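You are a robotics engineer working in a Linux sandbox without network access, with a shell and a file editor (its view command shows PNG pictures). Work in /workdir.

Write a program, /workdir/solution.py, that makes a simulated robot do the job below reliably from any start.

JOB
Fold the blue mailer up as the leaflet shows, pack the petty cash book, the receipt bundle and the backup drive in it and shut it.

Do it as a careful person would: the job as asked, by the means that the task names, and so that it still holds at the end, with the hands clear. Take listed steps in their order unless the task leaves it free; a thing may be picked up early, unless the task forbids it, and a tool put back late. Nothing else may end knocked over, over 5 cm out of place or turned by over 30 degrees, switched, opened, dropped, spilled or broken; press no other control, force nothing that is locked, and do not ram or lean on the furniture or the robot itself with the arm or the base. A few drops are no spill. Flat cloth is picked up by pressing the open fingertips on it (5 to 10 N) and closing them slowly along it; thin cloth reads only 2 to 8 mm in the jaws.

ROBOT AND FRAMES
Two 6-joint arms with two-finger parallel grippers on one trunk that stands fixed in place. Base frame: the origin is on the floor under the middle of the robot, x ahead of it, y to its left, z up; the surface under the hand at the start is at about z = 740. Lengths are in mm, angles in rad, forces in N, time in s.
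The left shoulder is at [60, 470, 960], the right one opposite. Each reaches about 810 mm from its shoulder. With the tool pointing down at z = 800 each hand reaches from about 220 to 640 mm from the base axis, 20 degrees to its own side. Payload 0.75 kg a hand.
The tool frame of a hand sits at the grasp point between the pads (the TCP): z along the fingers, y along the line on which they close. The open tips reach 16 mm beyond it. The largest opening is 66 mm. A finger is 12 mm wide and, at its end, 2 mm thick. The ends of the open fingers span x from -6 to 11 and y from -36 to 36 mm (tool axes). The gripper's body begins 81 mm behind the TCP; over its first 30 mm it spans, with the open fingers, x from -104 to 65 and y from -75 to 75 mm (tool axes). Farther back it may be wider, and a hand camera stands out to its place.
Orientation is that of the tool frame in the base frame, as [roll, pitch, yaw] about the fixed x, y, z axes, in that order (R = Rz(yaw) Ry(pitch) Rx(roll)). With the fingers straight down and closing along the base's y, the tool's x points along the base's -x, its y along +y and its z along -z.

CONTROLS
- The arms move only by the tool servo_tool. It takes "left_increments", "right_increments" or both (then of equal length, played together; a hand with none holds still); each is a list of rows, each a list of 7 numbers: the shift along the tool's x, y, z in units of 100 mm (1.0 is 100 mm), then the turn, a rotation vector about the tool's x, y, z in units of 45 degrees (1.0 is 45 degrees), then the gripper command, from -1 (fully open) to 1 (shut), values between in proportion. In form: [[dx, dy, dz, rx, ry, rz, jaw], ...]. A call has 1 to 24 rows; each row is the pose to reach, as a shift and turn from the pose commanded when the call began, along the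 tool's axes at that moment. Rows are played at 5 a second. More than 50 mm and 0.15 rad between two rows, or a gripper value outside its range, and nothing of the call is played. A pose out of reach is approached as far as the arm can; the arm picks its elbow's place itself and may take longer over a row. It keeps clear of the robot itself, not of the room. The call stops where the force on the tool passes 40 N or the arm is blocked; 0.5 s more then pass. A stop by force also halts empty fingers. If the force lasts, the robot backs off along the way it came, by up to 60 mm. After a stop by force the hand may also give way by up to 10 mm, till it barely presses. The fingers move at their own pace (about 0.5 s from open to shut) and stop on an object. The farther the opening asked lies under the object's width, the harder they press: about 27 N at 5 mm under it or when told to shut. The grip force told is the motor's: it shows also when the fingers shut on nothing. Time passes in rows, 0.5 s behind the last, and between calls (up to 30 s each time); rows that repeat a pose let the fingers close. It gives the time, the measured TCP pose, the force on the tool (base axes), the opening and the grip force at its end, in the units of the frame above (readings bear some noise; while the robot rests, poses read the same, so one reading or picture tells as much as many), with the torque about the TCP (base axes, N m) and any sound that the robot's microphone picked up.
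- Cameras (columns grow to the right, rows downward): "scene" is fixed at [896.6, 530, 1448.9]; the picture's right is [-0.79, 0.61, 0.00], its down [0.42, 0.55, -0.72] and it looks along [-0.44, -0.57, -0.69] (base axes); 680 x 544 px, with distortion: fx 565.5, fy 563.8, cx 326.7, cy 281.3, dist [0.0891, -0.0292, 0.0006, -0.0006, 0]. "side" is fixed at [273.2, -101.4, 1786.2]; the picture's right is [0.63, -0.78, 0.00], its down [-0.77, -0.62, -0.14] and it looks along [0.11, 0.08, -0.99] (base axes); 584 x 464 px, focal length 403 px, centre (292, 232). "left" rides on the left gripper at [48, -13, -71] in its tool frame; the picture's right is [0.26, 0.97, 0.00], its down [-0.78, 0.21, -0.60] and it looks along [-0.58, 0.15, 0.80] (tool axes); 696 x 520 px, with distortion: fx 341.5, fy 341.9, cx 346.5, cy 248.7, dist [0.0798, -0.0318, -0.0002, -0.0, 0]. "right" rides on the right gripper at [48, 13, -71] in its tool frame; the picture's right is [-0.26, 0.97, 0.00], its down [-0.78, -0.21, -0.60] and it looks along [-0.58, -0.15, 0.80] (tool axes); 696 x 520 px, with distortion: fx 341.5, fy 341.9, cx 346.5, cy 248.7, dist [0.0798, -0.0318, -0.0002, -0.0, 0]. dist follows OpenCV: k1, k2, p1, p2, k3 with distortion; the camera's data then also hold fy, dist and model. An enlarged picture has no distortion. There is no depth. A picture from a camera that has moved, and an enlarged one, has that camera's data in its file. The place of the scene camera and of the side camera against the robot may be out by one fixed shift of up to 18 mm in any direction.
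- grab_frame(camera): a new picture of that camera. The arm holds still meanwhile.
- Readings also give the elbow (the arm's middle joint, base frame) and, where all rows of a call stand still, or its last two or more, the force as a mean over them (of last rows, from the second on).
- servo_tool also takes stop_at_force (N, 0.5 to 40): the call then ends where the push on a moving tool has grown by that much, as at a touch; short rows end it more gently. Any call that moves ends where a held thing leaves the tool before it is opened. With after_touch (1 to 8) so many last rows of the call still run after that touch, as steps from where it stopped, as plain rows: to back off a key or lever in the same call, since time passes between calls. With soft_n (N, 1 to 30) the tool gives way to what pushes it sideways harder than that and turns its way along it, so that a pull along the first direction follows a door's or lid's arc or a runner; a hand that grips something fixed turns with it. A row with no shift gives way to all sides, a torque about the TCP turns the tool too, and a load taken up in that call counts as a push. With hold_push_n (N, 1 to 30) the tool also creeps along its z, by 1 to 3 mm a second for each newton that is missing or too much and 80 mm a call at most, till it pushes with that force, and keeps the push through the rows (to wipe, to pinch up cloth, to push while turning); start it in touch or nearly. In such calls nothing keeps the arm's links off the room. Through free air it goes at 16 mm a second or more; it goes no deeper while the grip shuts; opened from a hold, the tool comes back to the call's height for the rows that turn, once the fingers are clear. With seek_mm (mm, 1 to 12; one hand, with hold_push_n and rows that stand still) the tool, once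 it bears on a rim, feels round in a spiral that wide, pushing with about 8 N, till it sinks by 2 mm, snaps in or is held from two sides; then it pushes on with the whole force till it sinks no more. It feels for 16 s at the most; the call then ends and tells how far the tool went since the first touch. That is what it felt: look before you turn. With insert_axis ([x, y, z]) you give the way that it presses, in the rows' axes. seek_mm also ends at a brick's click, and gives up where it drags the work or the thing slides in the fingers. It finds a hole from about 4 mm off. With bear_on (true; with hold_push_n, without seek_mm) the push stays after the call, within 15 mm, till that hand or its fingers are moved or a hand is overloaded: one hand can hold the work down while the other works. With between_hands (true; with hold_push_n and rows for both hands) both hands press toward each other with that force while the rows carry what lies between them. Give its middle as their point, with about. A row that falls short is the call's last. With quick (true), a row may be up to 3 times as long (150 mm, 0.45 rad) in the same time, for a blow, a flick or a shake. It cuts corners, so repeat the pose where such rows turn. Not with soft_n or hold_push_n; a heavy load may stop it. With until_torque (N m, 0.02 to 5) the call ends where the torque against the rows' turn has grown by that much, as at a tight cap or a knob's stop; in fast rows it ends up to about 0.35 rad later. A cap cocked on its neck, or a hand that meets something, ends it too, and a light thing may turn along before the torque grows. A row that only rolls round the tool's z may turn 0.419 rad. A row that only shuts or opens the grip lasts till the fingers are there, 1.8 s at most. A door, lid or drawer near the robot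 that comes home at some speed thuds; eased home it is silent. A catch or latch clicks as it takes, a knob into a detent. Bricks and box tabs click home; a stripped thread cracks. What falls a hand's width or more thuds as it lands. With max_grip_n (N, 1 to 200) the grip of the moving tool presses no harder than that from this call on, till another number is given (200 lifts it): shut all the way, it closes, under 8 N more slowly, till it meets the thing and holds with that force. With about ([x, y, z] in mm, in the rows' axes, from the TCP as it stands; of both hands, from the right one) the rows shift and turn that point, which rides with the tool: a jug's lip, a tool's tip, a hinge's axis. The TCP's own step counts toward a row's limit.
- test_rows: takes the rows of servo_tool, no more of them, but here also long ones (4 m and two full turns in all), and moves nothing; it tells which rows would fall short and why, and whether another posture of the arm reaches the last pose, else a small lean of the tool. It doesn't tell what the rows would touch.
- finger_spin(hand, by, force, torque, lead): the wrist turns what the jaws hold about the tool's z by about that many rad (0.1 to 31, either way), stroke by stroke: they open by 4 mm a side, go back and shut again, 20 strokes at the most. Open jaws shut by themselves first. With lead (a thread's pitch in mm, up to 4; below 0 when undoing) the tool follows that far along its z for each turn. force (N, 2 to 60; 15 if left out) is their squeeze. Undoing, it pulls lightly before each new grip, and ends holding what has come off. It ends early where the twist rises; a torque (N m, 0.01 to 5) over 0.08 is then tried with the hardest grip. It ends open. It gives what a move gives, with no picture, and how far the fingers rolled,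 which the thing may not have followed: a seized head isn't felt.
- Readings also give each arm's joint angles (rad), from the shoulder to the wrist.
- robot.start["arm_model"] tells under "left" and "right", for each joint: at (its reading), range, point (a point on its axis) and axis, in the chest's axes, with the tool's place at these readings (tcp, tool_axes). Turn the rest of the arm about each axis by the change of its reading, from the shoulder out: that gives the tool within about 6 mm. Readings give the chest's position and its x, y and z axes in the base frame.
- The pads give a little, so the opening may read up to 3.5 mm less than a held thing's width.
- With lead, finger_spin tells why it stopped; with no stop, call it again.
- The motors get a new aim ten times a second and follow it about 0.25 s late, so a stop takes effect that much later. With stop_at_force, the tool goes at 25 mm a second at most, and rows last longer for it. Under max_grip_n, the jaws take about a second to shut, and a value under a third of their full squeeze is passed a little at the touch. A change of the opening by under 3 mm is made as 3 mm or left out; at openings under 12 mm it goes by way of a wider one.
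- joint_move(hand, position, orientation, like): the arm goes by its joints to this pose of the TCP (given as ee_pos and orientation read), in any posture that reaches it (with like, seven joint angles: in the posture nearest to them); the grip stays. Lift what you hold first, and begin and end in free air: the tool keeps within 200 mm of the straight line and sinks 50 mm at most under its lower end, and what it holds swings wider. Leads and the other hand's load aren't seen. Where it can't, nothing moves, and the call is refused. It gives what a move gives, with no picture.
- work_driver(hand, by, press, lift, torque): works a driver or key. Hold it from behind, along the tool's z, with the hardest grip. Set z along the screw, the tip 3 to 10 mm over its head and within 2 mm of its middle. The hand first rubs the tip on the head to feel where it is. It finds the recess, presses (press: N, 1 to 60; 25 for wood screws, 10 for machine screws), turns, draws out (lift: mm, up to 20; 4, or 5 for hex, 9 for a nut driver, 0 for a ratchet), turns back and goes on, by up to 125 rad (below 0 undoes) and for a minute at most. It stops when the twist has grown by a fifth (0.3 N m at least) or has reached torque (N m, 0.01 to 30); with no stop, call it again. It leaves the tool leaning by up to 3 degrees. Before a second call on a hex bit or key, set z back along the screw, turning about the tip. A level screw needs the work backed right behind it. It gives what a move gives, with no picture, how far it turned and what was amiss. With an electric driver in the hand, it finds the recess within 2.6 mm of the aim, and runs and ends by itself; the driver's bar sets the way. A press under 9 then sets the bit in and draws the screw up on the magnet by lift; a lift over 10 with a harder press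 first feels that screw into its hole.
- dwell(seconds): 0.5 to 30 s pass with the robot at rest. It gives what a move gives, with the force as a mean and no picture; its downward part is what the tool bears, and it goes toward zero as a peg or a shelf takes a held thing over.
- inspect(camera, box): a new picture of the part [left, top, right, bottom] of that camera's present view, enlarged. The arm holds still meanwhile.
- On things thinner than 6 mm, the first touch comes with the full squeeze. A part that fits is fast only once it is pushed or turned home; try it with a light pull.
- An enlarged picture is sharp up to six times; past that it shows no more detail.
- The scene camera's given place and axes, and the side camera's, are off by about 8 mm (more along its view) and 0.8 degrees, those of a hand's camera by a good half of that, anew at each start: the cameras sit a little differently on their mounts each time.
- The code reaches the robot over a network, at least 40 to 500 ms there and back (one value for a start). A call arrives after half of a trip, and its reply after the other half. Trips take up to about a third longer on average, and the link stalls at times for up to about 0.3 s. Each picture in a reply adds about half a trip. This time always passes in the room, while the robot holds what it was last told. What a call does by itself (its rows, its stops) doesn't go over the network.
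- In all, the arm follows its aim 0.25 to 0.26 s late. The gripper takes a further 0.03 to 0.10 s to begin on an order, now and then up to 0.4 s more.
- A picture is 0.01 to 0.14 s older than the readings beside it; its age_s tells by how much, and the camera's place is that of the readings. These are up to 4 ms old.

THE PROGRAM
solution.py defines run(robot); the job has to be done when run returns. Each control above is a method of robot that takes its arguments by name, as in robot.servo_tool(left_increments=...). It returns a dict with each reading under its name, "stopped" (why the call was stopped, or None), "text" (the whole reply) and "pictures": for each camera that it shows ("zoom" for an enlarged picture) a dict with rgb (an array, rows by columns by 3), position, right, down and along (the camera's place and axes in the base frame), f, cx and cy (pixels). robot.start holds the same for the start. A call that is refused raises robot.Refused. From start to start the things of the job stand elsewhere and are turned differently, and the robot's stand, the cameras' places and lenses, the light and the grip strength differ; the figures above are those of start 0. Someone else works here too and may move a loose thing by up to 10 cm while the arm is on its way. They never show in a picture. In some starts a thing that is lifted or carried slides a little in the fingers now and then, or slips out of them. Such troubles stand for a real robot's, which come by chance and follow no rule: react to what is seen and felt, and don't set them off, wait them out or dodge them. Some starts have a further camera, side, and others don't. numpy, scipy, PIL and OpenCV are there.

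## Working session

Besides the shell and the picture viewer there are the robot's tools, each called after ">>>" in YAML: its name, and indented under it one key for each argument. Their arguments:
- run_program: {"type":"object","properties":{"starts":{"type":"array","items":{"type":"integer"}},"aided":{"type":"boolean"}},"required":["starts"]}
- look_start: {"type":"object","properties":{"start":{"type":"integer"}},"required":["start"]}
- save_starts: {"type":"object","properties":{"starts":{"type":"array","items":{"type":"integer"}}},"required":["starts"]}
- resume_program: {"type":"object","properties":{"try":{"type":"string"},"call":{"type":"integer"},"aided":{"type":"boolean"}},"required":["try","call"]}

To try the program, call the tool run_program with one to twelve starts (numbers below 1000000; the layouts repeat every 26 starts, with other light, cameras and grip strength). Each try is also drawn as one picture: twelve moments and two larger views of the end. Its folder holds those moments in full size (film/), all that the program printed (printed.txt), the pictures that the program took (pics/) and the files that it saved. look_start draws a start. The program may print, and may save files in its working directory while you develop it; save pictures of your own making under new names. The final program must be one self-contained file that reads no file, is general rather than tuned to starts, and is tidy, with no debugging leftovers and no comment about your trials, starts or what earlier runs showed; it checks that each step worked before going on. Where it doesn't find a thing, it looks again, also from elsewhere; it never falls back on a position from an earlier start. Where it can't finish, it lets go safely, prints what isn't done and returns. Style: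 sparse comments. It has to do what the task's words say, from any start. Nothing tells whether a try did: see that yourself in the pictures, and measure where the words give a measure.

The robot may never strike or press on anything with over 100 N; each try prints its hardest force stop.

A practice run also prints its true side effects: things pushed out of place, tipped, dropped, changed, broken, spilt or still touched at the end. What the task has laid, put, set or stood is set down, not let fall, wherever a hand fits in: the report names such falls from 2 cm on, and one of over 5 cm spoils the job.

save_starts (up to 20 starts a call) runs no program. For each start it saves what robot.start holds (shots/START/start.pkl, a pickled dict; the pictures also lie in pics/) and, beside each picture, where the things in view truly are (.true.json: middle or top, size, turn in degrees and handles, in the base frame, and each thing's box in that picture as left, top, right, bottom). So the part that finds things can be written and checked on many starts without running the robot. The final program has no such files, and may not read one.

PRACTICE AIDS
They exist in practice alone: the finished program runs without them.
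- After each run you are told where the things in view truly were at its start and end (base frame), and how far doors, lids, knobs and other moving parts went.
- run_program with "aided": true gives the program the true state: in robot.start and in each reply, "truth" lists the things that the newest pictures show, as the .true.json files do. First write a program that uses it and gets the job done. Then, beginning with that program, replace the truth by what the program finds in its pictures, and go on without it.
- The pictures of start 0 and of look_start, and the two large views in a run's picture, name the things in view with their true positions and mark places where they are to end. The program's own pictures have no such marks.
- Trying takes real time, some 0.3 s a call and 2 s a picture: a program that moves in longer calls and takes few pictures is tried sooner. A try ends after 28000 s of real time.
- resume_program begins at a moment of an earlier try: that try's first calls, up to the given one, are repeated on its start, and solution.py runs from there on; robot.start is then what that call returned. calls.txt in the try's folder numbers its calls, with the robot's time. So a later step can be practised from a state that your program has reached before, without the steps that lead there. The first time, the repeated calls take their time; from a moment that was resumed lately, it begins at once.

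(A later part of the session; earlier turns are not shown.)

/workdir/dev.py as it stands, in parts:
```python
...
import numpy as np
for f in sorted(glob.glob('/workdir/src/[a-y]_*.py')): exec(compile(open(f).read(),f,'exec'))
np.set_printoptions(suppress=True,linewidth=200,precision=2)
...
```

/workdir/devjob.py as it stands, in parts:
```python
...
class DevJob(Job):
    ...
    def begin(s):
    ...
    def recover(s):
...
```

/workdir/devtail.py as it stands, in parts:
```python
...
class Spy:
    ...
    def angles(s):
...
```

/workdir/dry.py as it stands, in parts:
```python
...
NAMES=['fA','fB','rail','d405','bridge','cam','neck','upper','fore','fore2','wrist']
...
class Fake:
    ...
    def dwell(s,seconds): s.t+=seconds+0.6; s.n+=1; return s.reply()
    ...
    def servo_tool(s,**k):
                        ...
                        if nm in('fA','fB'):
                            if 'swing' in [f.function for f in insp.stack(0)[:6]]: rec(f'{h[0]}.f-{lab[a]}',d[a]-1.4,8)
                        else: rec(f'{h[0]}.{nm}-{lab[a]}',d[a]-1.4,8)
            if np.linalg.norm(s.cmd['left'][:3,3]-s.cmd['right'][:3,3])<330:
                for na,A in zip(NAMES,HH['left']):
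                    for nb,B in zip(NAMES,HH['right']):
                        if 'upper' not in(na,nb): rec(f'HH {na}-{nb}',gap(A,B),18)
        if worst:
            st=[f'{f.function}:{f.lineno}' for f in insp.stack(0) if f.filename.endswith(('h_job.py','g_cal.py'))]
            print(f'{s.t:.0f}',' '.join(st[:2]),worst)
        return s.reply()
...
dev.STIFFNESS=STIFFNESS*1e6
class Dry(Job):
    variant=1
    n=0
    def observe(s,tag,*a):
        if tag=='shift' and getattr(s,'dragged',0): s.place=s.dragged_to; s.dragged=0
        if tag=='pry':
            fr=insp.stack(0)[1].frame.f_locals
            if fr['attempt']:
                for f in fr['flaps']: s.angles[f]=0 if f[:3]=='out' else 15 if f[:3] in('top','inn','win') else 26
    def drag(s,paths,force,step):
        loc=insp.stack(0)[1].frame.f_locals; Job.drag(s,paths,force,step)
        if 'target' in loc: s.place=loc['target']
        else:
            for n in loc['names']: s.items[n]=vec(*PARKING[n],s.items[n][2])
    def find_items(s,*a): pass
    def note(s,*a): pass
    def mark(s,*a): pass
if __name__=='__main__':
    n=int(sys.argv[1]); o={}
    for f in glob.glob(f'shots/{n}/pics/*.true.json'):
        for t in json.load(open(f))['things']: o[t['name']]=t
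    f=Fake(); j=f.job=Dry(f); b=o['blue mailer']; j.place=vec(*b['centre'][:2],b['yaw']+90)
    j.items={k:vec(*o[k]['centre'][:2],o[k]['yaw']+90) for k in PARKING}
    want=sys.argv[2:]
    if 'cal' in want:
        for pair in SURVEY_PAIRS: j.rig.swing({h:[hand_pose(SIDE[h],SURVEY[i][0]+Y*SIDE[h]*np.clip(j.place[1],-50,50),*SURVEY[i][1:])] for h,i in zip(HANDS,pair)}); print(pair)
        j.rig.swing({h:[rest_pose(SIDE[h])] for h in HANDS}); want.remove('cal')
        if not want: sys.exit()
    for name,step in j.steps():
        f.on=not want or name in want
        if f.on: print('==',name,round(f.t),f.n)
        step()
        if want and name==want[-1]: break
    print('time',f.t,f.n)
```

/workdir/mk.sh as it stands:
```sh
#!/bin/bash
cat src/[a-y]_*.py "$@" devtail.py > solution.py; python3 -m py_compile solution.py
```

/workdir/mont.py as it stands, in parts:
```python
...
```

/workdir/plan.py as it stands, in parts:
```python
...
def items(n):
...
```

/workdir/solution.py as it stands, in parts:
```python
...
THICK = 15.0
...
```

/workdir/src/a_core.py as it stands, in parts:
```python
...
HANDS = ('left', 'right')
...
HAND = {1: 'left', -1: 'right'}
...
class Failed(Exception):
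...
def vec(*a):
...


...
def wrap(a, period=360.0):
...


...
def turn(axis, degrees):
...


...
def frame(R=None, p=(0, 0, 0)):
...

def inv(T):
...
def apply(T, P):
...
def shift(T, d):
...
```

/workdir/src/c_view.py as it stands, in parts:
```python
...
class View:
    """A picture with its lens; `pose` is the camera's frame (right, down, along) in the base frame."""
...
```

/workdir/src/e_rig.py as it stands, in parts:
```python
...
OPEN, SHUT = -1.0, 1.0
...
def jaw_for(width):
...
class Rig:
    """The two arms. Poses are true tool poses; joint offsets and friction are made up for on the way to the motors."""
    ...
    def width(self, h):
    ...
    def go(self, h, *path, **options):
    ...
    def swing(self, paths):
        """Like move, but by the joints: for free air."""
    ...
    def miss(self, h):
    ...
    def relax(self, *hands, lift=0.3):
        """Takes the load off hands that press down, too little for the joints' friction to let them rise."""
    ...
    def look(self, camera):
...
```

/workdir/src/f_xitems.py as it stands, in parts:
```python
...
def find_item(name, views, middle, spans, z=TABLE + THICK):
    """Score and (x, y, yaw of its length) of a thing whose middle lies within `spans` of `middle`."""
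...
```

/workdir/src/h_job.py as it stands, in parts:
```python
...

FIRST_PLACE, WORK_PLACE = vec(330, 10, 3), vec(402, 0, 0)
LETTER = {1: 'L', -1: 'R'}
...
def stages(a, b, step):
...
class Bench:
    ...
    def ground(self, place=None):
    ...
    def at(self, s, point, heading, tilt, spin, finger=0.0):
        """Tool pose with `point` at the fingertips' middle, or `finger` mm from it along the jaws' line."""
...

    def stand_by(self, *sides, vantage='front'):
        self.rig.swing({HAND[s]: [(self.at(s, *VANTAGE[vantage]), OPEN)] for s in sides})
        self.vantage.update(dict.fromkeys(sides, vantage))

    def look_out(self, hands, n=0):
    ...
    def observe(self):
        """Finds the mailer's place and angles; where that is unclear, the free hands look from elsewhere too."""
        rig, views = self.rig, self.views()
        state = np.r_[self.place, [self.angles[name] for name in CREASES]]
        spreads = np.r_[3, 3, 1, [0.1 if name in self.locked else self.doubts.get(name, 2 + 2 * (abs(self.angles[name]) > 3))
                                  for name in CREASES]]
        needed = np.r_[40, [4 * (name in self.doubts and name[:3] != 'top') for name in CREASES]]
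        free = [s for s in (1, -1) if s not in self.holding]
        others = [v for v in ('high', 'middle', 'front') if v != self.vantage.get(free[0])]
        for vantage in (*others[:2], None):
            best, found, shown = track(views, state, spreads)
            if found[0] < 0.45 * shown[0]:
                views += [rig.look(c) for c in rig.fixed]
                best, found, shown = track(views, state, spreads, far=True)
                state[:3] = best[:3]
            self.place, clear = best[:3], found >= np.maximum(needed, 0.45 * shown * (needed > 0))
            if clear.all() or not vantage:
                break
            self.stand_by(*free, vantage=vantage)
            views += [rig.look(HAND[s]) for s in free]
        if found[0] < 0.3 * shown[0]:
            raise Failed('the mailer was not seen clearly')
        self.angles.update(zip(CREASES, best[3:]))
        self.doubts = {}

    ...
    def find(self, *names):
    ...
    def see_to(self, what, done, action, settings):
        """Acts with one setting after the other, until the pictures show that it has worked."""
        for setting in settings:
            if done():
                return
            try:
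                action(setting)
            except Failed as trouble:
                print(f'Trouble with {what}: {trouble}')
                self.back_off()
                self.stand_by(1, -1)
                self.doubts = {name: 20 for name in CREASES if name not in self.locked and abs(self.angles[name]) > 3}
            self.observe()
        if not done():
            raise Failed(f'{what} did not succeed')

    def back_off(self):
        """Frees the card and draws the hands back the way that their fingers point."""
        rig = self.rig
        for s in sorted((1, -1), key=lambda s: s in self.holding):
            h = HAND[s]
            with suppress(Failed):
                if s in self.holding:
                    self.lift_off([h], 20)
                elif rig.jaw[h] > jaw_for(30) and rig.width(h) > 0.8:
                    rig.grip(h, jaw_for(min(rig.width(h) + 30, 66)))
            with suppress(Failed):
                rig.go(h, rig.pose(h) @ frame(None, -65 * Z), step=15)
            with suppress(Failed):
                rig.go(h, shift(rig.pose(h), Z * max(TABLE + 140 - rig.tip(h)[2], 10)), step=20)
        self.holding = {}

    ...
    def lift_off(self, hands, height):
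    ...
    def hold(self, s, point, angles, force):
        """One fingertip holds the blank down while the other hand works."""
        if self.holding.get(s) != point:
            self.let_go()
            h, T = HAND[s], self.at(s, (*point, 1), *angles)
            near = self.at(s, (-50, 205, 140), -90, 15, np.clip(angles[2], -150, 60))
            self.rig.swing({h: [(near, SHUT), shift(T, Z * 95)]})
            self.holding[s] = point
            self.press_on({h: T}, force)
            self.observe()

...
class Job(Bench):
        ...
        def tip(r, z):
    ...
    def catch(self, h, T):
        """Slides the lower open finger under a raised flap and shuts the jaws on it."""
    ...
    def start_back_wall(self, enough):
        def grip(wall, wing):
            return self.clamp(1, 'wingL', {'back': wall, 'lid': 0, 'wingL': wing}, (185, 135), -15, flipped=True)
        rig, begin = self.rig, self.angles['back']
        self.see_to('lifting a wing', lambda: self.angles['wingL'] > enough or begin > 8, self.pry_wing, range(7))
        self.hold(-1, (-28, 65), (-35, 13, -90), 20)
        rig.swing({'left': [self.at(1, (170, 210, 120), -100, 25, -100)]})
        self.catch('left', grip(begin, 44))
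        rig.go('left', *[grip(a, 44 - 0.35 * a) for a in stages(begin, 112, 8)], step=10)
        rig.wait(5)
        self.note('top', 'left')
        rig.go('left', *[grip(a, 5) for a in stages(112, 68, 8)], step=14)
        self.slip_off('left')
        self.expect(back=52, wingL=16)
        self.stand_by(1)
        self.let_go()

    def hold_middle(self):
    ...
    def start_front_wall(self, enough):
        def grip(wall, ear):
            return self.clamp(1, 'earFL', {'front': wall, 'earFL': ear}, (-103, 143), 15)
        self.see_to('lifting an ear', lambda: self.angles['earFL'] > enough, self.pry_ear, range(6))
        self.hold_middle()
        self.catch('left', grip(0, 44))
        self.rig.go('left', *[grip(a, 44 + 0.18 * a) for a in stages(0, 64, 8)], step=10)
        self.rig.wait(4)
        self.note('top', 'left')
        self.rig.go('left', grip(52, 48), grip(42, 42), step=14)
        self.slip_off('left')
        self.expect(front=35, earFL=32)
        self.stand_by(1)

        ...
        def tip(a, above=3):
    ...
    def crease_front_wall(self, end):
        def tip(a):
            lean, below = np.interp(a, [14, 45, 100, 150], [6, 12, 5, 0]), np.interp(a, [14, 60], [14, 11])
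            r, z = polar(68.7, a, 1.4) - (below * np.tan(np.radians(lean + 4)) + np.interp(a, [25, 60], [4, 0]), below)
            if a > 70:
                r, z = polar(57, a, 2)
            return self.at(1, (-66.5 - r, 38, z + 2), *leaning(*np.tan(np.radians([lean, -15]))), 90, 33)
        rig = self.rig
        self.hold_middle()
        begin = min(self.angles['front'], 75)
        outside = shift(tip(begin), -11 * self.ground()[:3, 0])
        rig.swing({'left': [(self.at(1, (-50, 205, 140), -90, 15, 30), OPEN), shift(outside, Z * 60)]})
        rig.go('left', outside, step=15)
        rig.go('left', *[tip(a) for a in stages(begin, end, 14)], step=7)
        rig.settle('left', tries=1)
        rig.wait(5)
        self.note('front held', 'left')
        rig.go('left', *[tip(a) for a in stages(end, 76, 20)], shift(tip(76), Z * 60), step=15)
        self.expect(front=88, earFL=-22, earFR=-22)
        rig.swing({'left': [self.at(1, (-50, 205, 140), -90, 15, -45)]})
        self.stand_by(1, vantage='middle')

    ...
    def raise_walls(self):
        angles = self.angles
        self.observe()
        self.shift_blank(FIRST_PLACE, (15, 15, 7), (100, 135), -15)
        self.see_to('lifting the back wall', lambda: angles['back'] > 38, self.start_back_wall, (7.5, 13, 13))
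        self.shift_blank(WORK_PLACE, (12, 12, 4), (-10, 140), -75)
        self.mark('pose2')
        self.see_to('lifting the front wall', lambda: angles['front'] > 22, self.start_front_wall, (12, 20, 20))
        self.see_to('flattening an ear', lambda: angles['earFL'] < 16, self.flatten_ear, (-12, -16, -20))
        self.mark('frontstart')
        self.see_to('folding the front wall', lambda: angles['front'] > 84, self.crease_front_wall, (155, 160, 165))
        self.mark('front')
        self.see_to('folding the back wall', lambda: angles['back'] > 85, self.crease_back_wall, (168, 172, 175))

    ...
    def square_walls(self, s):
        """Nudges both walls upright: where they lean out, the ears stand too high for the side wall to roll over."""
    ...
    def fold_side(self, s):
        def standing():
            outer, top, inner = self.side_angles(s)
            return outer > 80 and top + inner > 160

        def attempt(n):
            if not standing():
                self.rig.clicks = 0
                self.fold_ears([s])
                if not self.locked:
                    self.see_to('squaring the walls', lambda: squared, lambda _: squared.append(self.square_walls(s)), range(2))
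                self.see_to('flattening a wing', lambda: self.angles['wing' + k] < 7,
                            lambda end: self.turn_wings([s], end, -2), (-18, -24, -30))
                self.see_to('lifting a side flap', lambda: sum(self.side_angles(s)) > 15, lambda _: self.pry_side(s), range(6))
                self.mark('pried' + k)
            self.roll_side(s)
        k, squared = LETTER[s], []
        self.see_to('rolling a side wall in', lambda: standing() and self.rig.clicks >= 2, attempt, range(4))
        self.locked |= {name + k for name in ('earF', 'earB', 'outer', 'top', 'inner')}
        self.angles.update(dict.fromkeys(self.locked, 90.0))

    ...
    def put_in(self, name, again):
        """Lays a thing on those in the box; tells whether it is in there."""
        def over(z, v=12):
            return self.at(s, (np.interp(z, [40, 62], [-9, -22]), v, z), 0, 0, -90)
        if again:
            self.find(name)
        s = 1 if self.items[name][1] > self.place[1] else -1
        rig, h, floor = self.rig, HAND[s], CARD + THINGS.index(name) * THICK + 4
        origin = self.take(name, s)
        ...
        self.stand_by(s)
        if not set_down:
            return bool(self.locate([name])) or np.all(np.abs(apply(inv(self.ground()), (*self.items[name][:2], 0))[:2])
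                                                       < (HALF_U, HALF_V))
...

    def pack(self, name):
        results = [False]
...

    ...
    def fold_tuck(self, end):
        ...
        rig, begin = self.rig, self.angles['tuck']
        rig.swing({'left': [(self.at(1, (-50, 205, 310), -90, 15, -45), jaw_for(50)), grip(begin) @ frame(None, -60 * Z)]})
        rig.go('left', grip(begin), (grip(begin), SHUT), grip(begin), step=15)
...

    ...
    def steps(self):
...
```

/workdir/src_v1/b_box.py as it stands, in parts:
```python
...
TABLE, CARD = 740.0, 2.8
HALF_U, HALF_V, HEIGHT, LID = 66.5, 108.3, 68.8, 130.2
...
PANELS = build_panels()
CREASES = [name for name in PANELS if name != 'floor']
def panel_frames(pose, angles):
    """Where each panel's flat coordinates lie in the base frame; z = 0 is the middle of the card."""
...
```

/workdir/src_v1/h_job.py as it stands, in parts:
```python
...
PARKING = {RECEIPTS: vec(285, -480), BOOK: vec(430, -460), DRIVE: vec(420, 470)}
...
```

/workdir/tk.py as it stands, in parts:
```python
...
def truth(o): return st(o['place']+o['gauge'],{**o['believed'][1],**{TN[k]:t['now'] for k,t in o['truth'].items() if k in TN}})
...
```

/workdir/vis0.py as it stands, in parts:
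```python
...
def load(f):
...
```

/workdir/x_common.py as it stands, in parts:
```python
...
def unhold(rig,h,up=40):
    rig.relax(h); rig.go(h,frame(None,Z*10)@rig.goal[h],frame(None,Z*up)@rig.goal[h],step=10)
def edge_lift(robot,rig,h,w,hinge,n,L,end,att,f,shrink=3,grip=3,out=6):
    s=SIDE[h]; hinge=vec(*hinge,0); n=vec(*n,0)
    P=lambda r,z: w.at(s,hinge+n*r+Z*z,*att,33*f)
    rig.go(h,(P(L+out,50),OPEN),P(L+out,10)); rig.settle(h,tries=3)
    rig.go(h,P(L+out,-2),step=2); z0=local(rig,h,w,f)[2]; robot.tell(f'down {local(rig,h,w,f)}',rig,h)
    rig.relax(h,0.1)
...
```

```bash
cd /workdir; python3 - <<'E'
s=open('src/h_job.py').read()
def rep(a,b,n=1):
    global s
    assert s.count(a)>=1,a
    s=s.replace(a,b)
rep('''                print(f'Trouble with {what}: {trouble}')
                self.back_off()
                self.stand_by(1, -1)
                self.doubts = {name: 20 for name in CREASES if name not in self.locked and abs(self.angles[name]) > 3}
            self.observe()
''','''                print(f'Trouble with {what}: {trouble}')
                self.recover()
            self.observe()
''')
rep('''    def back_off(self):''','''    def recover(self):
        self.doubts = {name: 20 for name in CREASES if name not in self.locked and abs(self.angles[name]) > 3}
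        for _ in range(3):
            self.back_off()
            with suppress(Failed):
                return self.stand_by(1, -1)

    def back_off(self):''')
rep('''                if s in self.holding:
                    self.lift_off([h], 20)
                elif rig.jaw[h] > jaw_for(30) and rig.width(h) > 0.8:
                    rig.grip(h, jaw_for(min(rig.width(h) + 30, 66)))
''','''                rig.relax(h)
                gripping = rig.jaw[h] > jaw_for(30) and rig.width(h) > 0.8
                rig.grip(h, jaw_for(rig.width(h) + 30) if gripping else rig.jaw[h])
                if s in self.holding:
                    self.lift_off([h], 20)
''')
rep('''            self.stand_by(*free, vantage=vantage)
            views +=''','''            with suppress(Failed):
                self.stand_by(*free, vantage=vantage)
            views +=''')
rep('''        self.see_to('lifting an ear', lambda: self.angles['earFL'] > enough, self.pry_ear, range(6))
        self.hold_middle()
        self.catch('left', grip(0, 44))
        self.rig.go('left', *[grip(a, 44 + 0.18 * a) for a in stages(0, 64, 8)], step=10)
''','''        begin = self.angles['front'] * (self.angles['front'] > 8)
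        self.see_to('lifting an ear', lambda: self.angles['earFL'] > enough or begin, self.pry_ear, range(6))
        self.hold_middle()
        self.catch('left', grip(begin, 44))
        self.rig.go('left', *[grip(a, 44 + 0.18 * a) for a in stages(begin, 64, 8)], step=10)
''')
rep('''        rig, begin = self.rig, self.angles['back']
        self.see_to('lifting a wing', lambda: self.angles['wingL'] > enough or begin > 8, self.pry_wing, range(7))''',
'''        rig, begin = self.rig, self.angles['back'] * (self.angles['back'] > 8)
        self.see_to('lifting a wing', lambda: self.angles['wingL'] > enough or begin, self.pry_wing, range(7))''')
rep('''                if not self.locked:
                    self.see_to('squaring the walls', lambda: squared, lambda _: squared.append(self.square_walls(s)), range(2))
''','''                with suppress(Failed):
                    self.see_to('squaring the walls', lambda: min(self.angles['front'], self.angles['back']) > 87 or n,
                                self.square_walls, [s])
''')
rep("        k, squared = LETTER[s], []\n","        k = LETTER[s]\n")
rep('''        if again:
            self.find(name)
''','''        if again and self.in_box(name):
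            return True
''')
a=s.index("        if not set_down:\n"); b=s.index("    def pack(self")
s=s[:a]+'''        return set_down

    def in_box(self, name):
        """Looks for a thing that has moved or slipped: on the table, and then among those in the box."""
        if not self.locate([name]):
            return np.all(np.abs(apply(inv(self.ground()), (*self.items[name][:2], TABLE))[:2]) < (HALF_U, HALF_V))
        top = TABLE + CARD + THICK * (THINGS.index(name) + 1)
        if find_item(name, [self.rig.look(c) for c in (*self.rig.fixed, *HANDS)], self.place[:2], (45, 75), top)[0] < 0.33:
            raise Failed(f'the {name} was not found')
        return True

'''+s[b:]
open('src/h_job.py','w').write(s)

s=open('dry.py').read()
a=s.index('class Dry(Job)')
s=s[:a]+'''class Dry(Job):
    force=None
    def observe(s):
        for k in s.doubts:
            if k=='wingL' and s.angles[k]==6: s.angles[k]=11
            if k=='outerL' or k=='outerR': s.rig.clicks=2
            if k[:4]=='earB' and s.angles[k]>80: s.angles['back']=80
        s.doubts={}
        if s.force: s.stand_by(*[k for k in (1,-1) if k not in s.holding],vantage=s.force)
    def drag(s,paths,force,step):
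        loc=insp.stack(0)[1].frame.f_locals; Job.drag(s,paths,force,step)
        for n in loc.get('names',[]): s.items[n]=vec(*loc['spots'][n][1],s.items[n][2])
    def locate(s,names):
        for n in range(3): s.look_out(HANDS,n)
        return []
    def carries(s,h): return True
    def note(s,*a): pass
    def mark(s,*a): pass
Fake.Refused=ZeroDivisionError
if __name__=='__main__':
    n=int(sys.argv[1]); o={}
    for f in glob.glob(f'shots/{n}/pics/*.true.json'):
        for t in json.load(open(f))['things']: o[t['name']]=t
    f=Fake(); j=f.job=Dry(f); b=o['blue mailer']; j.place=vec(*b['centre'][:2],b['yaw']+90)
    j.items={k:vec(*o[k]['centre'][:2],o[k]['yaw']+90) for k in THINGS}
    dev.calibrate=lambda rig:j.place; dev.find_item=lambda name,*a:(1,j.items[name]); j.rig.look=lambda c:None
    want=[int(a) for a in sys.argv[2].split(',')] if len(sys.argv)>2 else range(10); force=sys.argv[3] if len(sys.argv)>3 else None
    for i,(name,step) in enumerate(j.steps()):
        f.on=i in want
        if f.on: print('==',i,name,round(f.t),f.n)
        if i==1: j.observe=lambda:(Dry.observe(j),setattr(j,'force',force))
        step()
        if i==max(want): break
    print('time',f.t,f.n)
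'''
s=s.replace("st=[f'{f.function}:{f.lineno}'","st=[f'{f.function}:{f.lineno}'").replace("' '.join(st[:2]),worst)","' '.join(st[:2]),' '.join(f'{k}={v}' for k,v in worst.items()))")
open('dry.py','w').write(s)
E
time python3 dry.py 2 | cut -c1-200
```

```text
== 0 making room 0 0
== 1 raising the front and back walls 60 27
138 catch:285 start_back_wall:314 l.j5=4
139 catch:286 start_back_wall:314 l.j5=7
142 catch:288 start_back_wall:314 l.j5=8
143 catch:289 start_back_wall:314 l.j5=8
144 catch:290 start_back_wall:314 l.j5=8
182 drag:193 slide:251 l.rail-wingL=-11
183 lift_off:187 drag:194 l.rail-wingL=-11
185 lift_off:188 drag:194 l.rail-wingL=-9
228 catch:285 start_front_wall:339 l.cam-BEAM=1
230 catch:286 start_front_wall:339 l.cam-BEAM=1 l.wrist-BEAM=-7
232 catch:288 start_front_wall:339 l.wrist-BEAM=-2
281 crease_front_wall:375 see_to:145 HH cam-cam=18
282 crease_front_wall:375 see_to:145 HH cam-cam=16
291 crease_front_wall:379 see_to:145 HH cam-cam=16
325 push_back_wall:391 crease_back_wall:402 l.d405-wingL=0 l.rail-wingL=-9 l.bridge-wingL=5
327 push_back_wall:391 crease_back_wall:402 l.rail-earBL=7 l.cam-TABLE=4 l.cam-topL=1
338 push_back_wall:396 crease_back_wall:402 l.cam-TABLE=12 l.cam-topL=7 l.rail-wingL=-8
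== 2 folding the ears in 340 139
359 crease_ear:438 <lambda>:451 l.rail-BEAM=-14
364 crease_ear:439 <lambda>:451 l.d405-wingL=0
365 crease_ear:439 <lambda>:451 l.cam-earFL=1
374 crease_ear:443 <lambda>:451 l.cam-earFL=6 l.d405-wingL=2
387 crease_ear:439 <lambda>:451 l.rail-wingL=7
388 crease_ear:439 <lambda>:451 l.bridge-wingL=6 l.neck-wingL=8
420 crease_ear:438 <lambda>:451 r.rail-BEAM=-14
427 crease_ear:439 <lambda>:451 r.cam-earFR=1
436 crease_ear:443 <lambda>:451 r.cam-earFR=6
449 crease_ear:439 <lambda>:451 r.d405-wingR=4
450 crease_ear:439 <lambda>:451 r.d405-wingR=-1
459 crease_ear:443 <lambda>:451 r.d405-wingR=2
== 3 rolling the right side in 462 181
469 push_back_wall:391 square_walls:459 r.rail-wingR=-3 r.d405-wingR=-1 r.bridge-wingR=6
473 push_back_wall:396 square_walls:459 r.rail-wingR=-2 r.d405-wingR=1 r.bridge-wingR=7
520 roll_side:489 attempt:522 r.rail-TABLE=12
525 roll_side:491 attempt:522 r.rail-TABLE=12
531 roll_side:491 attempt:522 r.sing=13
535 roll_side:493 attempt:522 HH rail-rail=14
539 roll_side:496 attempt:522 HH rail-rail=17
== 4 rolling the left side in 554 220
558 turn_wings:608 <lambda>:519 l.f-earBL=6 l.cam-lid=3 l.wrist-lid=6 l.rail-lid=-9 l.cam-wingL=-11 l.f-wingL=-10 l.rail-tuck=-3
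617 roll_side:489 attempt:522 l.rail-TABLE=12
623 roll_side:491 attempt:522 l.rail-TABLE=12
628 roll_side:491 attempt:522 l.sing=13
632 roll_side:493 attempt:522 HH rail-rail=14
637 roll_side:496 attempt:522 HH rail-rail=17
== 5 packing the petty cash book 651 263
672 put_in:569 <lambda>:598 r.rail-lid=3
674 put_in:571 <lambda>:598 r.rail-lid=2
675 put_in:581 <lambda>:598 r.rail-lid=2
678 put_in:582 <lambda>:598 r.rail-lid=3
== 6 packing the receipt bundle 679 278
697 put_in:569 <lambda>:598 r.rail-lid=4
699 put_in:571 <lambda>:598 r.rail-lid=3
700 put_in:581 <lambda>:598 r.rail-lid=3
== 7 packing the backup drive 705 290
725 put_in:571 <lambda>:598 l.rail-lid=4
726 put_in:581 <lambda>:598 l.rail-lid=4
== 8 folding the wings 730 302
== 9 shutting the lid 774 315
817 shut_lid:697 see_to:145 l.cam-tuck=7
820 shut_lid:697 see_to:145 l.rail-tuck=-5
time 847.9500000000005 343
real	0m14.325s
user	0m14.047s
sys	0m0.137s
```

```bash
cd /workdir; mkdir -p /tmp/old && cp -r src_v1 /tmp/old/src && cp dev.py mont.py /tmp/old/ && sed -i "s#/workdir/src#/tmp/old/src#" /tmp/old/dev.py && python3 - <<'E'
s=open('/workdir/dry.py').read()
a=s.index('class Dry(Job)')
s=s[:a]+'''class Dry(Job):
    variant=1
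    def observe(s,tag,*a):
        if tag=='pry':
            fr=insp.stack(0)[1].frame.f_locals
            if fr['attempt']:
                for f in fr['flaps']: s.angles[f]=0 if f[:3]=='out' else 15 if f[:3] in('top','inn','win') else 26
    def drag(s,paths,force,step):
        loc=insp.stack(0)[1].frame.f_locals; Job.drag(s,paths,force,step)
        if 'target' in loc: s.place=loc['target']
        else:
            for n in loc['names']: s.items[n]=vec(*PARKING[n],s.items[n][2])
    def find_items(s,*a): pass
    def note(s,*a): pass
    def mark(s,*a): pass
o={}
for f in glob.glob(f'/workdir/shots/2/pics/*.true.json'):
    for t in json.load(open(f))['things']: o[t['name']]=t
f=Fake(); j=f.job=Dry(f); b=o['blue mailer']; j.place=vec(*b['centre'][:2],b['yaw']+90)
j.items={k:vec(*o[k]['centre'][:2],o[k]['yaw']+90) for k in PARKING}
for name,step in j.steps(): step()
'''
open('/tmp/old/dry.py','w').write(s)
E
cd /tmp/old; python3 dry.py | cut -c1-150 | grep -E "=-|BEAM"; cd /workdir; grep -n "" src/h_job.py | sed -n '430,445p;602,620p'
```

```text
163 drag:92 shift_blank:134 l.rail-wingL=-8
164 lift_off:86 drag:93 l.rail-wingL=-8
166 lift_off:87 drag:93 l.rail-wingL=-7
203 catch:174 start_front_wall:212 l.cam-BEAM=1
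205 catch:175 start_front_wall:212 l.cam-BEAM=1 l.wrist-BEAM=-7
207 catch:177 start_front_wall:212 l.wrist-BEAM=-2
287 push_back_wall:263 <lambda>:300 l.d405-wingL=0 l.rail-wingL=-9 l.bridge-wingL=5
301 push_back_wall:268 <lambda>:300 l.cam-TABLE=12 l.cam-topL=7 l.rail-wingL=-8
309 crease_ear:326 <lambda>:343 l.rail-BEAM=2
315 crease_ear:327 <lambda>:343 l.d405-wingL=1 l.cam-earFL=-9
324 crease_ear:331 <lambda>:343 l.cam-earFL=-6 l.d405-wingL=3
369 crease_ear:326 <lambda>:343 r.rail-BEAM=2
375 crease_ear:327 <lambda>:343 r.cam-earFR=-9
384 crease_ear:331 <lambda>:343 r.cam-earFR=-6
397 crease_ear:327 <lambda>:343 r.d405-wingR=-1 r.bridge-wingR=5
417 push_back_wall:263 square_walls:277 r.rail-wingR=-1 r.d405-wingR=1
756 shut_lid:511 l.rail-tuck=-3
430:            else:
431:                angles = np.interp(a, [0, 55, 105, 143], [-110, -88, -88, -75]), 54, np.interp(a, [105, 143], [0, 10])
432:            return self.at(s, (k * (66.5 - u), 105 + v, 25), *angles)
433:        rig, h, name = self.rig, HAND[s], 'ear' + 'FB'[k > 0] + LETTER[s]
434:        self.hold_floor(-s)
435:        begin = min(self.angles[name], 70) - 20
436:        outside = tip(begin) @ frame(None, -45 * Z)
437:        rig.swing({h: [(shift(outside, Z * 60), SHUT)]})
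438:        rig.go(h, outside, tip(begin))
439:        rig.go(h, *[tip(a) for a in stages(begin, end, 15)[1:]], step=7)
440:        rig.settle(h, tries=1)
441:        rig.wait(5)
442:        self.note(name + ' held', h)
443:        rig.go(h, *[tip(a) for a in stages(end, 70, 20)], tip(70) @ frame(None, -70 * Z), step=15)
444:        self.expect(**{name: 86})
445:        self.stand_by(s)
602:    def turn_wings(self, sides, end, rest):
603:        """Clamps lid wings, holds them at `end` until the creases have set, and lets go at `rest`."""
604:        def grip(s, a):
605:            return self.clamp(s, 'wing' + LETTER[s], {'wing' + LETTER[s]: a}, (220, 137), -53)
606:        rig, hands = self.rig, [HAND[s] for s in sides]
607:        begin = {s: self.angles['wing' + LETTER[s]] for s in sides}
608:        rig.swing({HAND[s]: [(grip(s, begin[s]) @ frame(None, -70 * Z), jaw_for(50))] for s in sides})
609:        rig.move({HAND[s]: [grip(s, begin[s]), (grip(s, begin[s]), SHUT), grip(s, begin[s])] for s in sides}, step=15)
610:        self.note('wings', *hands)
611:        count = len(stages(begin[sides[0]], end, 9))
612:        rig.move({HAND[s]: [grip(s, a) for a in np.linspace(begin[s], end, count)] for s in sides}, step=12)
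613:        rig.wait(4)
614:        self.note('wings held', *hands)
615:        rig.move({HAND[s]: [grip(s, a) for a in stages(end, rest, 12)] for s in sides}, step=15)
616:        self.slip_off(*hands)
617:        self.expect(**{'wing' + LETTER[s]: rest for s in sides})
618:        self.stand_by(*sides)
619:
620:    def crease_wings(self, end):
```

```bash
cd /workdir; python3 - <<'E'
s=open('src/h_job.py').read()
def rep(a,b):
    global s
    assert s.count(a)>=1,a
    s=s.replace(a,b)
rep('''    def stand_by(self,''','''    def near(self, s, spin=-45):
        return self.at(s, (-50, 205, 140), -90, 15, spin)

    def stand_by(self,''')
rep('''            near = self.at(s, (-50, 205, 140), -90, 15, np.clip(angles[2], -150, 60))
            self.rig.swing({h: [(near, SHUT), shift(T, Z * 95)]})''','''            self.rig.swing({h: [(self.near(s, np.clip(angles[2], -150, 60)), SHUT), shift(T, Z * 95)]})''')
rep("self.at(1, (-50, 205, 140), -90, 15, 30)","self.near(1, 30)")
rep("self.at(1, (-50, 205, 140), -90, 15, -45)","self.near(1)")
rep("self.at(1, (-50, 205, 310), -90, 15, -45)","shift(self.near(1), Z * 170)")
rep("        rig.swing({HAND[s]: [(grip(s, begin[s]) @ frame(None, -70 * Z), jaw_for(50))] for s in sides})","        rig.swing({HAND[s]: [(shift(self.near(s), Z * 60), jaw_for(50)), grip(s, begin[s]) @ frame(None, -70 * Z)] for s in sides})")
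rep("outside = tip(begin) @ frame(None, -45 * Z)","outside = tip(begin) @ frame(None, (-45 if k > 0 else -25) * Z)")
rep("vec(402, 0, 0)","vec(405, 0, 0)"); rep("(12, 12, 4)","(9, 12, 4)")
open('src/h_job.py','w').write(s)
E
python3 dry.py 2 > tmp/base.txt; grep -E "BEAM|turn_w" tmp/base.txt | cut -c1-150; for v in high middle; do echo "#### $v"; python3 dry.py 2 1,2,3,4,5,6,7,8,9 $v > tmp/$v.txt; python3 - <<E
import re
base={re.sub(r'^\d+ ','',l) for l in open('tmp/base.txt')}
for l in open('tmp/$v.txt'):
    if re.sub(r'^\d+ ','',l) not in base and l[0]!='=': print(l.strip()[:170])
E
done
```

```text
230 catch:288 start_front_wall:341 l.wrist-BEAM=-4
232 catch:290 start_front_wall:341 l.wrist-BEAM=1
358 crease_ear:440 <lambda>:453 l.rail-BEAM=-6
420 crease_ear:440 <lambda>:453 r.rail-BEAM=-6
558 turn_wings:610 <lambda>:521 l.f-earFL=7 l.cam-wingL=2 l.rail-lid=7 l.rail-wingL=4
#### high
480 crease_ear:439 <lambda>:453 r.f-wingR=3
time 919.8500000000016 377
#### middle
time 910.0000000000006 378
```

```bash
cd /workdir; for n in $(seq 0 19); do (echo "-- $n: $(python3 dry.py $n 0,1 2>&1 | grep -vE 'catch|push_back|crease_front|rail-wingL|^==|^time' | cut -c1-130 | tail -4 | tr '\n' ';')") & if (( n % 2 )); then wait; fi; done; wait
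cat > devjob.py <<'E'


import json, traceback, time
LOCALS=json.load(open('/workdir/locals.json'))
class DevJob(Job):
    gauge=np.zeros(3); helped=0; heard=0
    def fresh(s,since):
        return {k:t for k,t in s.rig.robot.truth.items() if t['n']>=since}
    def true_state(s,since):
        spy=s.rig.robot; tr=s.fresh(since); ang=dict(s.angles); ang.update({spy.NAMES[k]:t['now'] for k,t in tr.items() if 'now' in t})
        if 'blue mailer' not in spy.truth: return s.place,ang,[]
        b=spy.truth['blue mailer']; p0=vec(*b['centre'][:2],wrap(b['yaw']+90)); A,B=[np.zeros(2)],[p0[:2]]
        F=panel_frames(np.eye(4),ang)
        for k,t in tr.items():
            if k in spy.NAMES and PANELS[spy.NAMES[k]][0]=='floor': A.append(apply(F[spy.NAMES[k]],(*LOCALS[k+':pivot'],0))[:2]); B.append(t['pivot'][:2])
            elif k in spy.NAMES and abs(ang[spy.NAMES[k]])<3 and abs(ang[PANELS[spy.NAMES[k]][0]])<3 and k[-4:] in('wall',' top'): A.append(apply(F[spy.NAMES[k]],(*LOCALS[k+':centre'],0))[:2]); B.append(t['centre'][:2])
        A,B=np.array(A),np.array(B,float)
        x=least_squares(lambda x:np.r_[(A@turn(Z,x[2])[:2,:2].T+x[:2]-B).ravel(),x[2]-p0[2]],p0).x
        return x,ang,[spy.NAMES[k] for k in tr if k in spy.NAMES]
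    def say(s,tag,place,ang,hands=(),known=(),extra=''):
        rig=s.rig; spy=rig.robot; b=spy.truth.get('blue mailer',{})
        o=f"{rig.now['time']:.0f} {tag} [{place[0]:.0f} {place[1]:.0f} {place[2]:.1f}]"+(f" TILT{b['tilt']}" if b.get('tilt') else '')+' '
        last=s.__dict__.setdefault('said',dict.fromkeys(CREASES,0)); new={k:v for k,v in ang.items() if abs(v-last[k])>2.5 and k in known}
        o+=' '.join(f'{k}={v:.0f}' for k,v in new.items()); last.update(new)
        for h in hands: o+=f" |{h[0]} p{apply(inv(s.ground()),rig.tip(h)).round().astype(int)} m{rig.miss(h).round().astype(int)} F{rig.force(h).round().astype(int)} w{rig.width(h):.0f}"
        for l in spy.log[min(s.heard,len(spy.log)):]:
            for t in re.findall('heard:.*',l[2]['text']): o+=' ~'+t[:60]
            if l[2].get('stopped'): o+=' ^'+l[2]['stopped'][11:70]
        s.heard=len(spy.log); s.log(o+extra)
    def log(s,o):
        with open('trace.txt','a') as f: print(o,file=f)
    def snap(s,tag,kind,act):
        rig=s.rig; spy=rig.robot; n=len(spy.log); before=(s.place.copy(),dict(s.angles)); doubts=dict(s.doubts); out=err=None
        try: out=act()
        except Failed as e: err=e
        place,ang,known=s.true_state(n+spy.base)
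        spy.obs.append(dict(kind=kind,tag=tag,calls=(n,len(spy.log)),place=place,angles=dict(ang),known=known,gauge=s.gauge,believed=before,doubts=doubts,locked=set(s.locked),
            found=(s.place.copy(),dict(s.angles)),error=dict(rig.error),fixed={c:v.pose for c,v in rig.fixed.items()},goal=dict(rig.goal),truth=s.fresh(n+spy.base),items=dict(s.items)))
        return place,ang,known,out,err,sum(l[0] in('grab_frame','inspect') for l in spy.log[n:])
    def observe(s):
        place,ang,known,_,err,pics=s.snap('obs','observe',lambda:Job.observe(s)); x=f' #{len(s.rig.robot.obs)-1}'+(f' pics{pics}' if pics>4 else '')
        if known:
            e={k:s.angles[k]-ang[k] for k in known if k not in s.locked}
            for k in 'LR':
                if 'inner'+k in e and 'top'+k in e: e['inner'+k]+=e['top'+k]
                else: e.pop('inner'+k,0)
                e.pop('top'+k,0)
            d=s.place-place-s.gauge
            x+=''.join(f' e.{k}{v:+.0f}' for k,v in e.items() if abs(v)>(2.4 if k in('front','back','lid') else 4))
            if np.any(np.abs(d)>(2.5,2.5,0.8)): x+=f' e.place{d.round(1)}'
            gross=[k for k,v in e.items() if abs(v)>12 and not(k[:4]in('wing','tuck') and ang['lid']>60)]
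            if err or gross or np.any(np.abs(d)>(8,8,3)):
                x+=f' VISERR {err or ""}'; s.helped+=1; s.place=place+s.gauge; s.angles.update({k:ang[k] for k in known if k not in s.locked}); s.doubts={}; err=None
        else: place,ang,known=s.place,s.angles,CREASES
        s.say('obs',place,ang,(),known,x)
        if err: raise err
    def note(s,tag,*hands):
        place,ang,known,*_=s.snap(tag,'note',s.views); s.say('  '+tag,place,ang,hands,known,f' #{len(s.rig.robot.obs)-1}')
    def item_errors(s,names):
        tr=s.rig.robot.truth
        return ' '.join(f"{k[0]}{np.round(s.items[k]).astype(int) if k in s.items else None}"+(f"e{np.round([*(s.items[k][:2]-s.gauge[:2]-tr[k]['centre'][:2]),wrap(s.items[k][2]-tr[k]['yaw']-90,180)]).astype(int)} z{tr[k]['centre'][2]:.0f} t{tr[k]['tilt']}" if k in s.items and k in tr else '') for k in names)
    def locate(s,names):
        *_,missing,err,pics=s.snap('items','items',lambda:Job.locate(s,names))
        s.log(f"{s.rig.now['time']:.0f} items #{len(s.rig.robot.obs)-1} pics{pics} {s.item_errors(names)} {missing or ''}")
        if err: raise err
        tr=s.rig.robot.truth
        for k in names:
            if k in tr and (k in missing or np.abs(s.items[k][:2]-tr[k]['centre'][:2]).max()>25) and tr[k]['centre'][2]<750:
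                s.log('VISERR '+k); s.helped+=1; s.items[k]=vec(*tr[k]['centre'][:2],tr[k]['yaw']+90)+s.gauge; missing=[m for m in missing if m!=k]
        return missing
    def take(s,name,side):
        try: return Job.take(s,name,side)
        finally: s.log('    took '+s.item_errors([name]))
    def clear_table(s):
        rig=s.rig
        if s.noside: rig.fixed.pop('side',None)
        place,*_=s.snap('cal','note',s.views); s.gauge=s.place-place; s.log(f"{rig.now['time']:.0f} cal {s.place} gauge {s.gauge} cams {list(rig.fixed)} of {list(rig.robot.start['pictures'])}"); s.mark('cal')
        Job.clear_table(s)
    def see_to(s,what,done,action,settings):
        def act(x):
            s.log(f'> {what} {x}')
            try: action(x)
            except Failed as e:
                s.log(f"TROUBLE {what} {str(e)[:150]} {' '.join(f'{f.name}:{f.lineno}' for f in traceback.extract_tb(e.__traceback__)[1:4])}"); s.note('trouble',*HANDS); s.troubles=getattr(s,'troubles',0)+1
                if s.troubles>6: raise TimeoutError('too many troubles')
                raise
            if s.rig.now['time']>s.limit: raise TimeoutError('too long')
        Job.see_to(s,what,done,act,settings)
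    def mark(s,name):
        spy=s.rig.robot; n=len(spy.log)-1+spy.base
        d={k:v for k,v in s.rig.__dict__.items() if k not in('robot','now','fixed')}
        fx={c:{k:(a if k not in('rgb','blue','hidden','signs') else None) for k,a in v.__dict__.items()} for c,v in s.rig.fixed.items()}
        pickle.dump((n,d,fx,{k:v for k,v in s.__dict__.items() if k!='rig'},spy.truth),open(f'ck_{name}.pkl','wb')); s.log(f'MARK {name} call {n}')
    @classmethod
    def resume(cls,spy,path):
        n,d,fx,j,tr=pickle.load(open('/workdir/runs/'+path,'rb')); spy.base=n; spy.truth={**tr,**spy.truth}
        rig=Rig.__new__(Rig); rig.__dict__.update(d); rig.robot=spy; rig.now=spy.start if 'left_ee_pos' in spy.start else spy.dwell(seconds=0.5); rig.fixed={}
        for c,v in fx.items(): rig.fixed[c]=View.__new__(View); rig.fixed[c].__dict__.update(v)
        job=cls.__new__(cls); job.__dict__.update(j); job.heard=0; job.rig=rig; return job
    limit=1400; noside=False
    def play(s,first=0,last=9):
        for i,(name,step) in list(enumerate(s.steps()))[first:last+1]:
            s.log(f'== {i} {name}')
            try: step()
            except Exception as e:
                tb=[f'{f.name}:{f.lineno}' for f in traceback.extract_tb(e.__traceback__)][1:]
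                o=f"FAIL {name} t={s.rig.now['time']:.0f} {type(e).__name__} {str(e)[:200]} {' '.join(tb[-5:])}"; s.log(o); print(o)
                s.note('failed',*HANDS); s.back_off(); return
            s.mark(str(i))
        o=f"DONE t={s.rig.now['time']:.0f} helped {s.helped}"; s.log(o); print(o)
E
cat > e21.py <<'E'
def experiment(robot):
    job=DevJob(robot); job.noside=int(robot.start['left_ee_pos'][0]*10)%3==0; job.play()
E
./mk.sh devjob.py e21.py; ls runs/036_start2 runs/036_start2/pics | head -30; du -sh runs/036_start2; df -h /workdir | tail -1
```

```text
-- 0: 
-- 1: 
-- 2: 
-- 3: 
-- 4: 
-- 5: 
-- 6: 
-- 7: 
-- 9: 
-- 8: 
-- 11: 
-- 10: 
-- 12: 
-- 13: 
-- 14: 
-- 15:     ~~~~~~~~~~~^^^^^^^^^^^^^^^^^^^^^^^^^^^^^^^^^^^^^^^^^^^^^^^^^^^^^^^^^^^^^^^^^^^^^^^^^^^^^^^^^^^^^^^^^^^;  File "/workdir/src/h_job.py", line 154, in see_to;    raise Failed(f'{what} did not succeed');dev.Failed: lifting the back wall did not succeed;
-- 16: 
-- 17: 
-- 18: 
-- 19: 
runs/036_start2:
calls.txt
ck_cal.pkl
ck_clear.pkl
ck_earsL.pkl
ck_earsR.pkl
ck_front.pkl
ck_frontstart.pkl
ck_pose2.pkl
ck_priedR.pkl
ck_walls.pkl
film
film.png
log.pkl
obs.pkl
pics
printed.txt
solution.py
trace.txt

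runs/036_start2/pics:
000_left.json
000_left.png
000_right.json
000_right.png
000_scene.json
000_scene.png
000_side.json
000_side.png
003_scene.json
133M	runs/036_start2
/dev/vda        252G  3.1G   79G   4% /
```

```bash
cd /workdir; ls; wc -l src/*.py; cat mk.sh; cat e21.py; cat devtail.py
```

```text
__pycache__
an1.py
an2.py
c1.py
c2.py
c3.py
c4.py
cal.pkl
cal1.py
cal2.py
cal3.py
chk.py
dev.py
devjob.py
devtail.py
dry.py
dump.py
e1.py
e10.py
e11.py
e12.py
e13.py
e14.py
e15.py
e16.py
e17.py
e18.py
e19.py
e2.py
e20.py
e21.py
e3.py
e4.py
e5.py
e6.py
e7.py
e8.py
e9.py
foot.py
fr.py
fr2.py
fr3.py
fr4.py
fr5.py
geo.py
hull.py
it0.py
it1.py
it2.py
it3.py
ks.py
lg.py
lib0.py
locals.json
mk.sh
mont.py
ob.py
opt.py
pics
plan.py
poses.json
runs
s1.py
s2.py
shots
sim2d.py
solution.py
src
src_v1
st.py
start0
tint.py
tk.py
tk2.py
tk3.py
tmp
vis0.py
x_common.py
  141 src/a_core.py
   91 src/b_box.py
   88 src/c_view.py
  109 src/d_err.py
  255 src/e_rig.py
  189 src/f_track.py
   70 src/f_xitems.py
   59 src/g_cal.py
  730 src/h_job.py
   13 src/z_run.py
 1745 total
#!/bin/bash
cat src/[a-y]_*.py "$@" devtail.py > solution.py; python3 -m py_compile solution.py
def experiment(robot):
    job=DevJob(robot); job.noside=int(robot.start['left_ee_pos'][0]*10)%3==0; job.play()


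import pickle
class Spy:
    def __init__(s,robot):
        s.r=robot; s.start=robot.start; s.Refused=robot.Refused; s.log=[]; s.truth={}; s.tag=''
        s.note('start',{},robot.start)
    def note(s,name,k,r):
        for t in r.get('truth') or []: s.truth[t['name'].replace('blue mailer ','')]={**t,'n':len(s.log)+s.base}
        d={a:b for a,b in r.items() if a!='pictures'}
        P={c:{a:(b if a!='rgb' else cv2.imencode('.jpg',np.ascontiguousarray(b),[cv2.IMWRITE_JPEG_QUALITY,98,cv2.IMWRITE_JPEG_SAMPLING_FACTOR,cv2.IMWRITE_JPEG_SAMPLING_FACTOR_444])[1]) for a,b in p.items()} for c,p in r.get('pictures',{}).items()}
        s.log.append((name,k,d,P,s.tag))
    def __getattr__(s,name):
        def f(**k):
            r=getattr(s.r,name)(**k); s.note(name,k,r); return r
        return f
    def mark(s,name,rig,**extra):
        """checkpoint for resume_program"""
        d={k:v for k,v in rig.__dict__.items() if k not in('robot','now')}
        n=len(s.log)-1+s.base
        pickle.dump((n,d,extra,s.truth),open(f'ck_{name}.pkl','wb')); print('MARK',name,'call',n)
    base=0
    NAMES={'front wall':'front','back wall':'back','lid':'lid','tuck flap':'tuck',**{f'{a} {b}':c+a[0].upper() for a in('left','right') for b,c in(('back ear','earB'),('front ear','earF'),('lid wing','wing'),('outer wall','outer'),('wall top','top'),('inner wall','inner'))}}
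    def angles(s):
        return {s.NAMES[t['name'][12:]]:t['now'] for t in s.log[-1][2].get('truth',[]) if 'now' in t}
    def tell(s,tag,rig=None,*hands):
        b=s.truth.get('blue mailer',{})
        o=f"{tag} box{b.get('centre')} {b.get('yaw',0)+90} t{b.get('tilt')} "+' '.join(f'{k}={v:.0f}' for k,v in sorted(s.angles().items()) if abs(v)>0.9)
        for h in hands: o+=f" |{h[0]} miss{rig.miss(h)} F{rig.force(h).round().astype(int)} w{rig.width(h):.0f}"
        print(o)
    def restore(s,path):
        n,d,extra,tr=pickle.load(open('/workdir/runs/'+path,'rb')); s.base=n; s.truth={**tr,**s.truth}
        rig=Rig.__new__(Rig); rig.__dict__.update(d); rig.robot=s; rig.now=s.start if 'left_ee_pos' in s.start else s.dwell(seconds=0.5)
        if 'lean' not in d: rig.lean={h:np.zeros(6) for h in HANDS}; rig.bias={h:np.zeros(6) for h in HANDS}
        if 'load' not in d: rig.load={h:np.zeros(3) for h in HANDS}
        return rig,extra
    def save(s): pickle.dump(s.log,open('log.pkl','wb')); pickle.dump(s.obs,open('obs.pkl','wb'))
    obs=[]
np.set_printoptions(suppress=True,linewidth=200,precision=1)
def run(robot):
    spy=Spy(robot)
    try: experiment(spy)
    except Exception:
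        import traceback; print(traceback.format_exc()[-900:])
    finally: spy.save()
```

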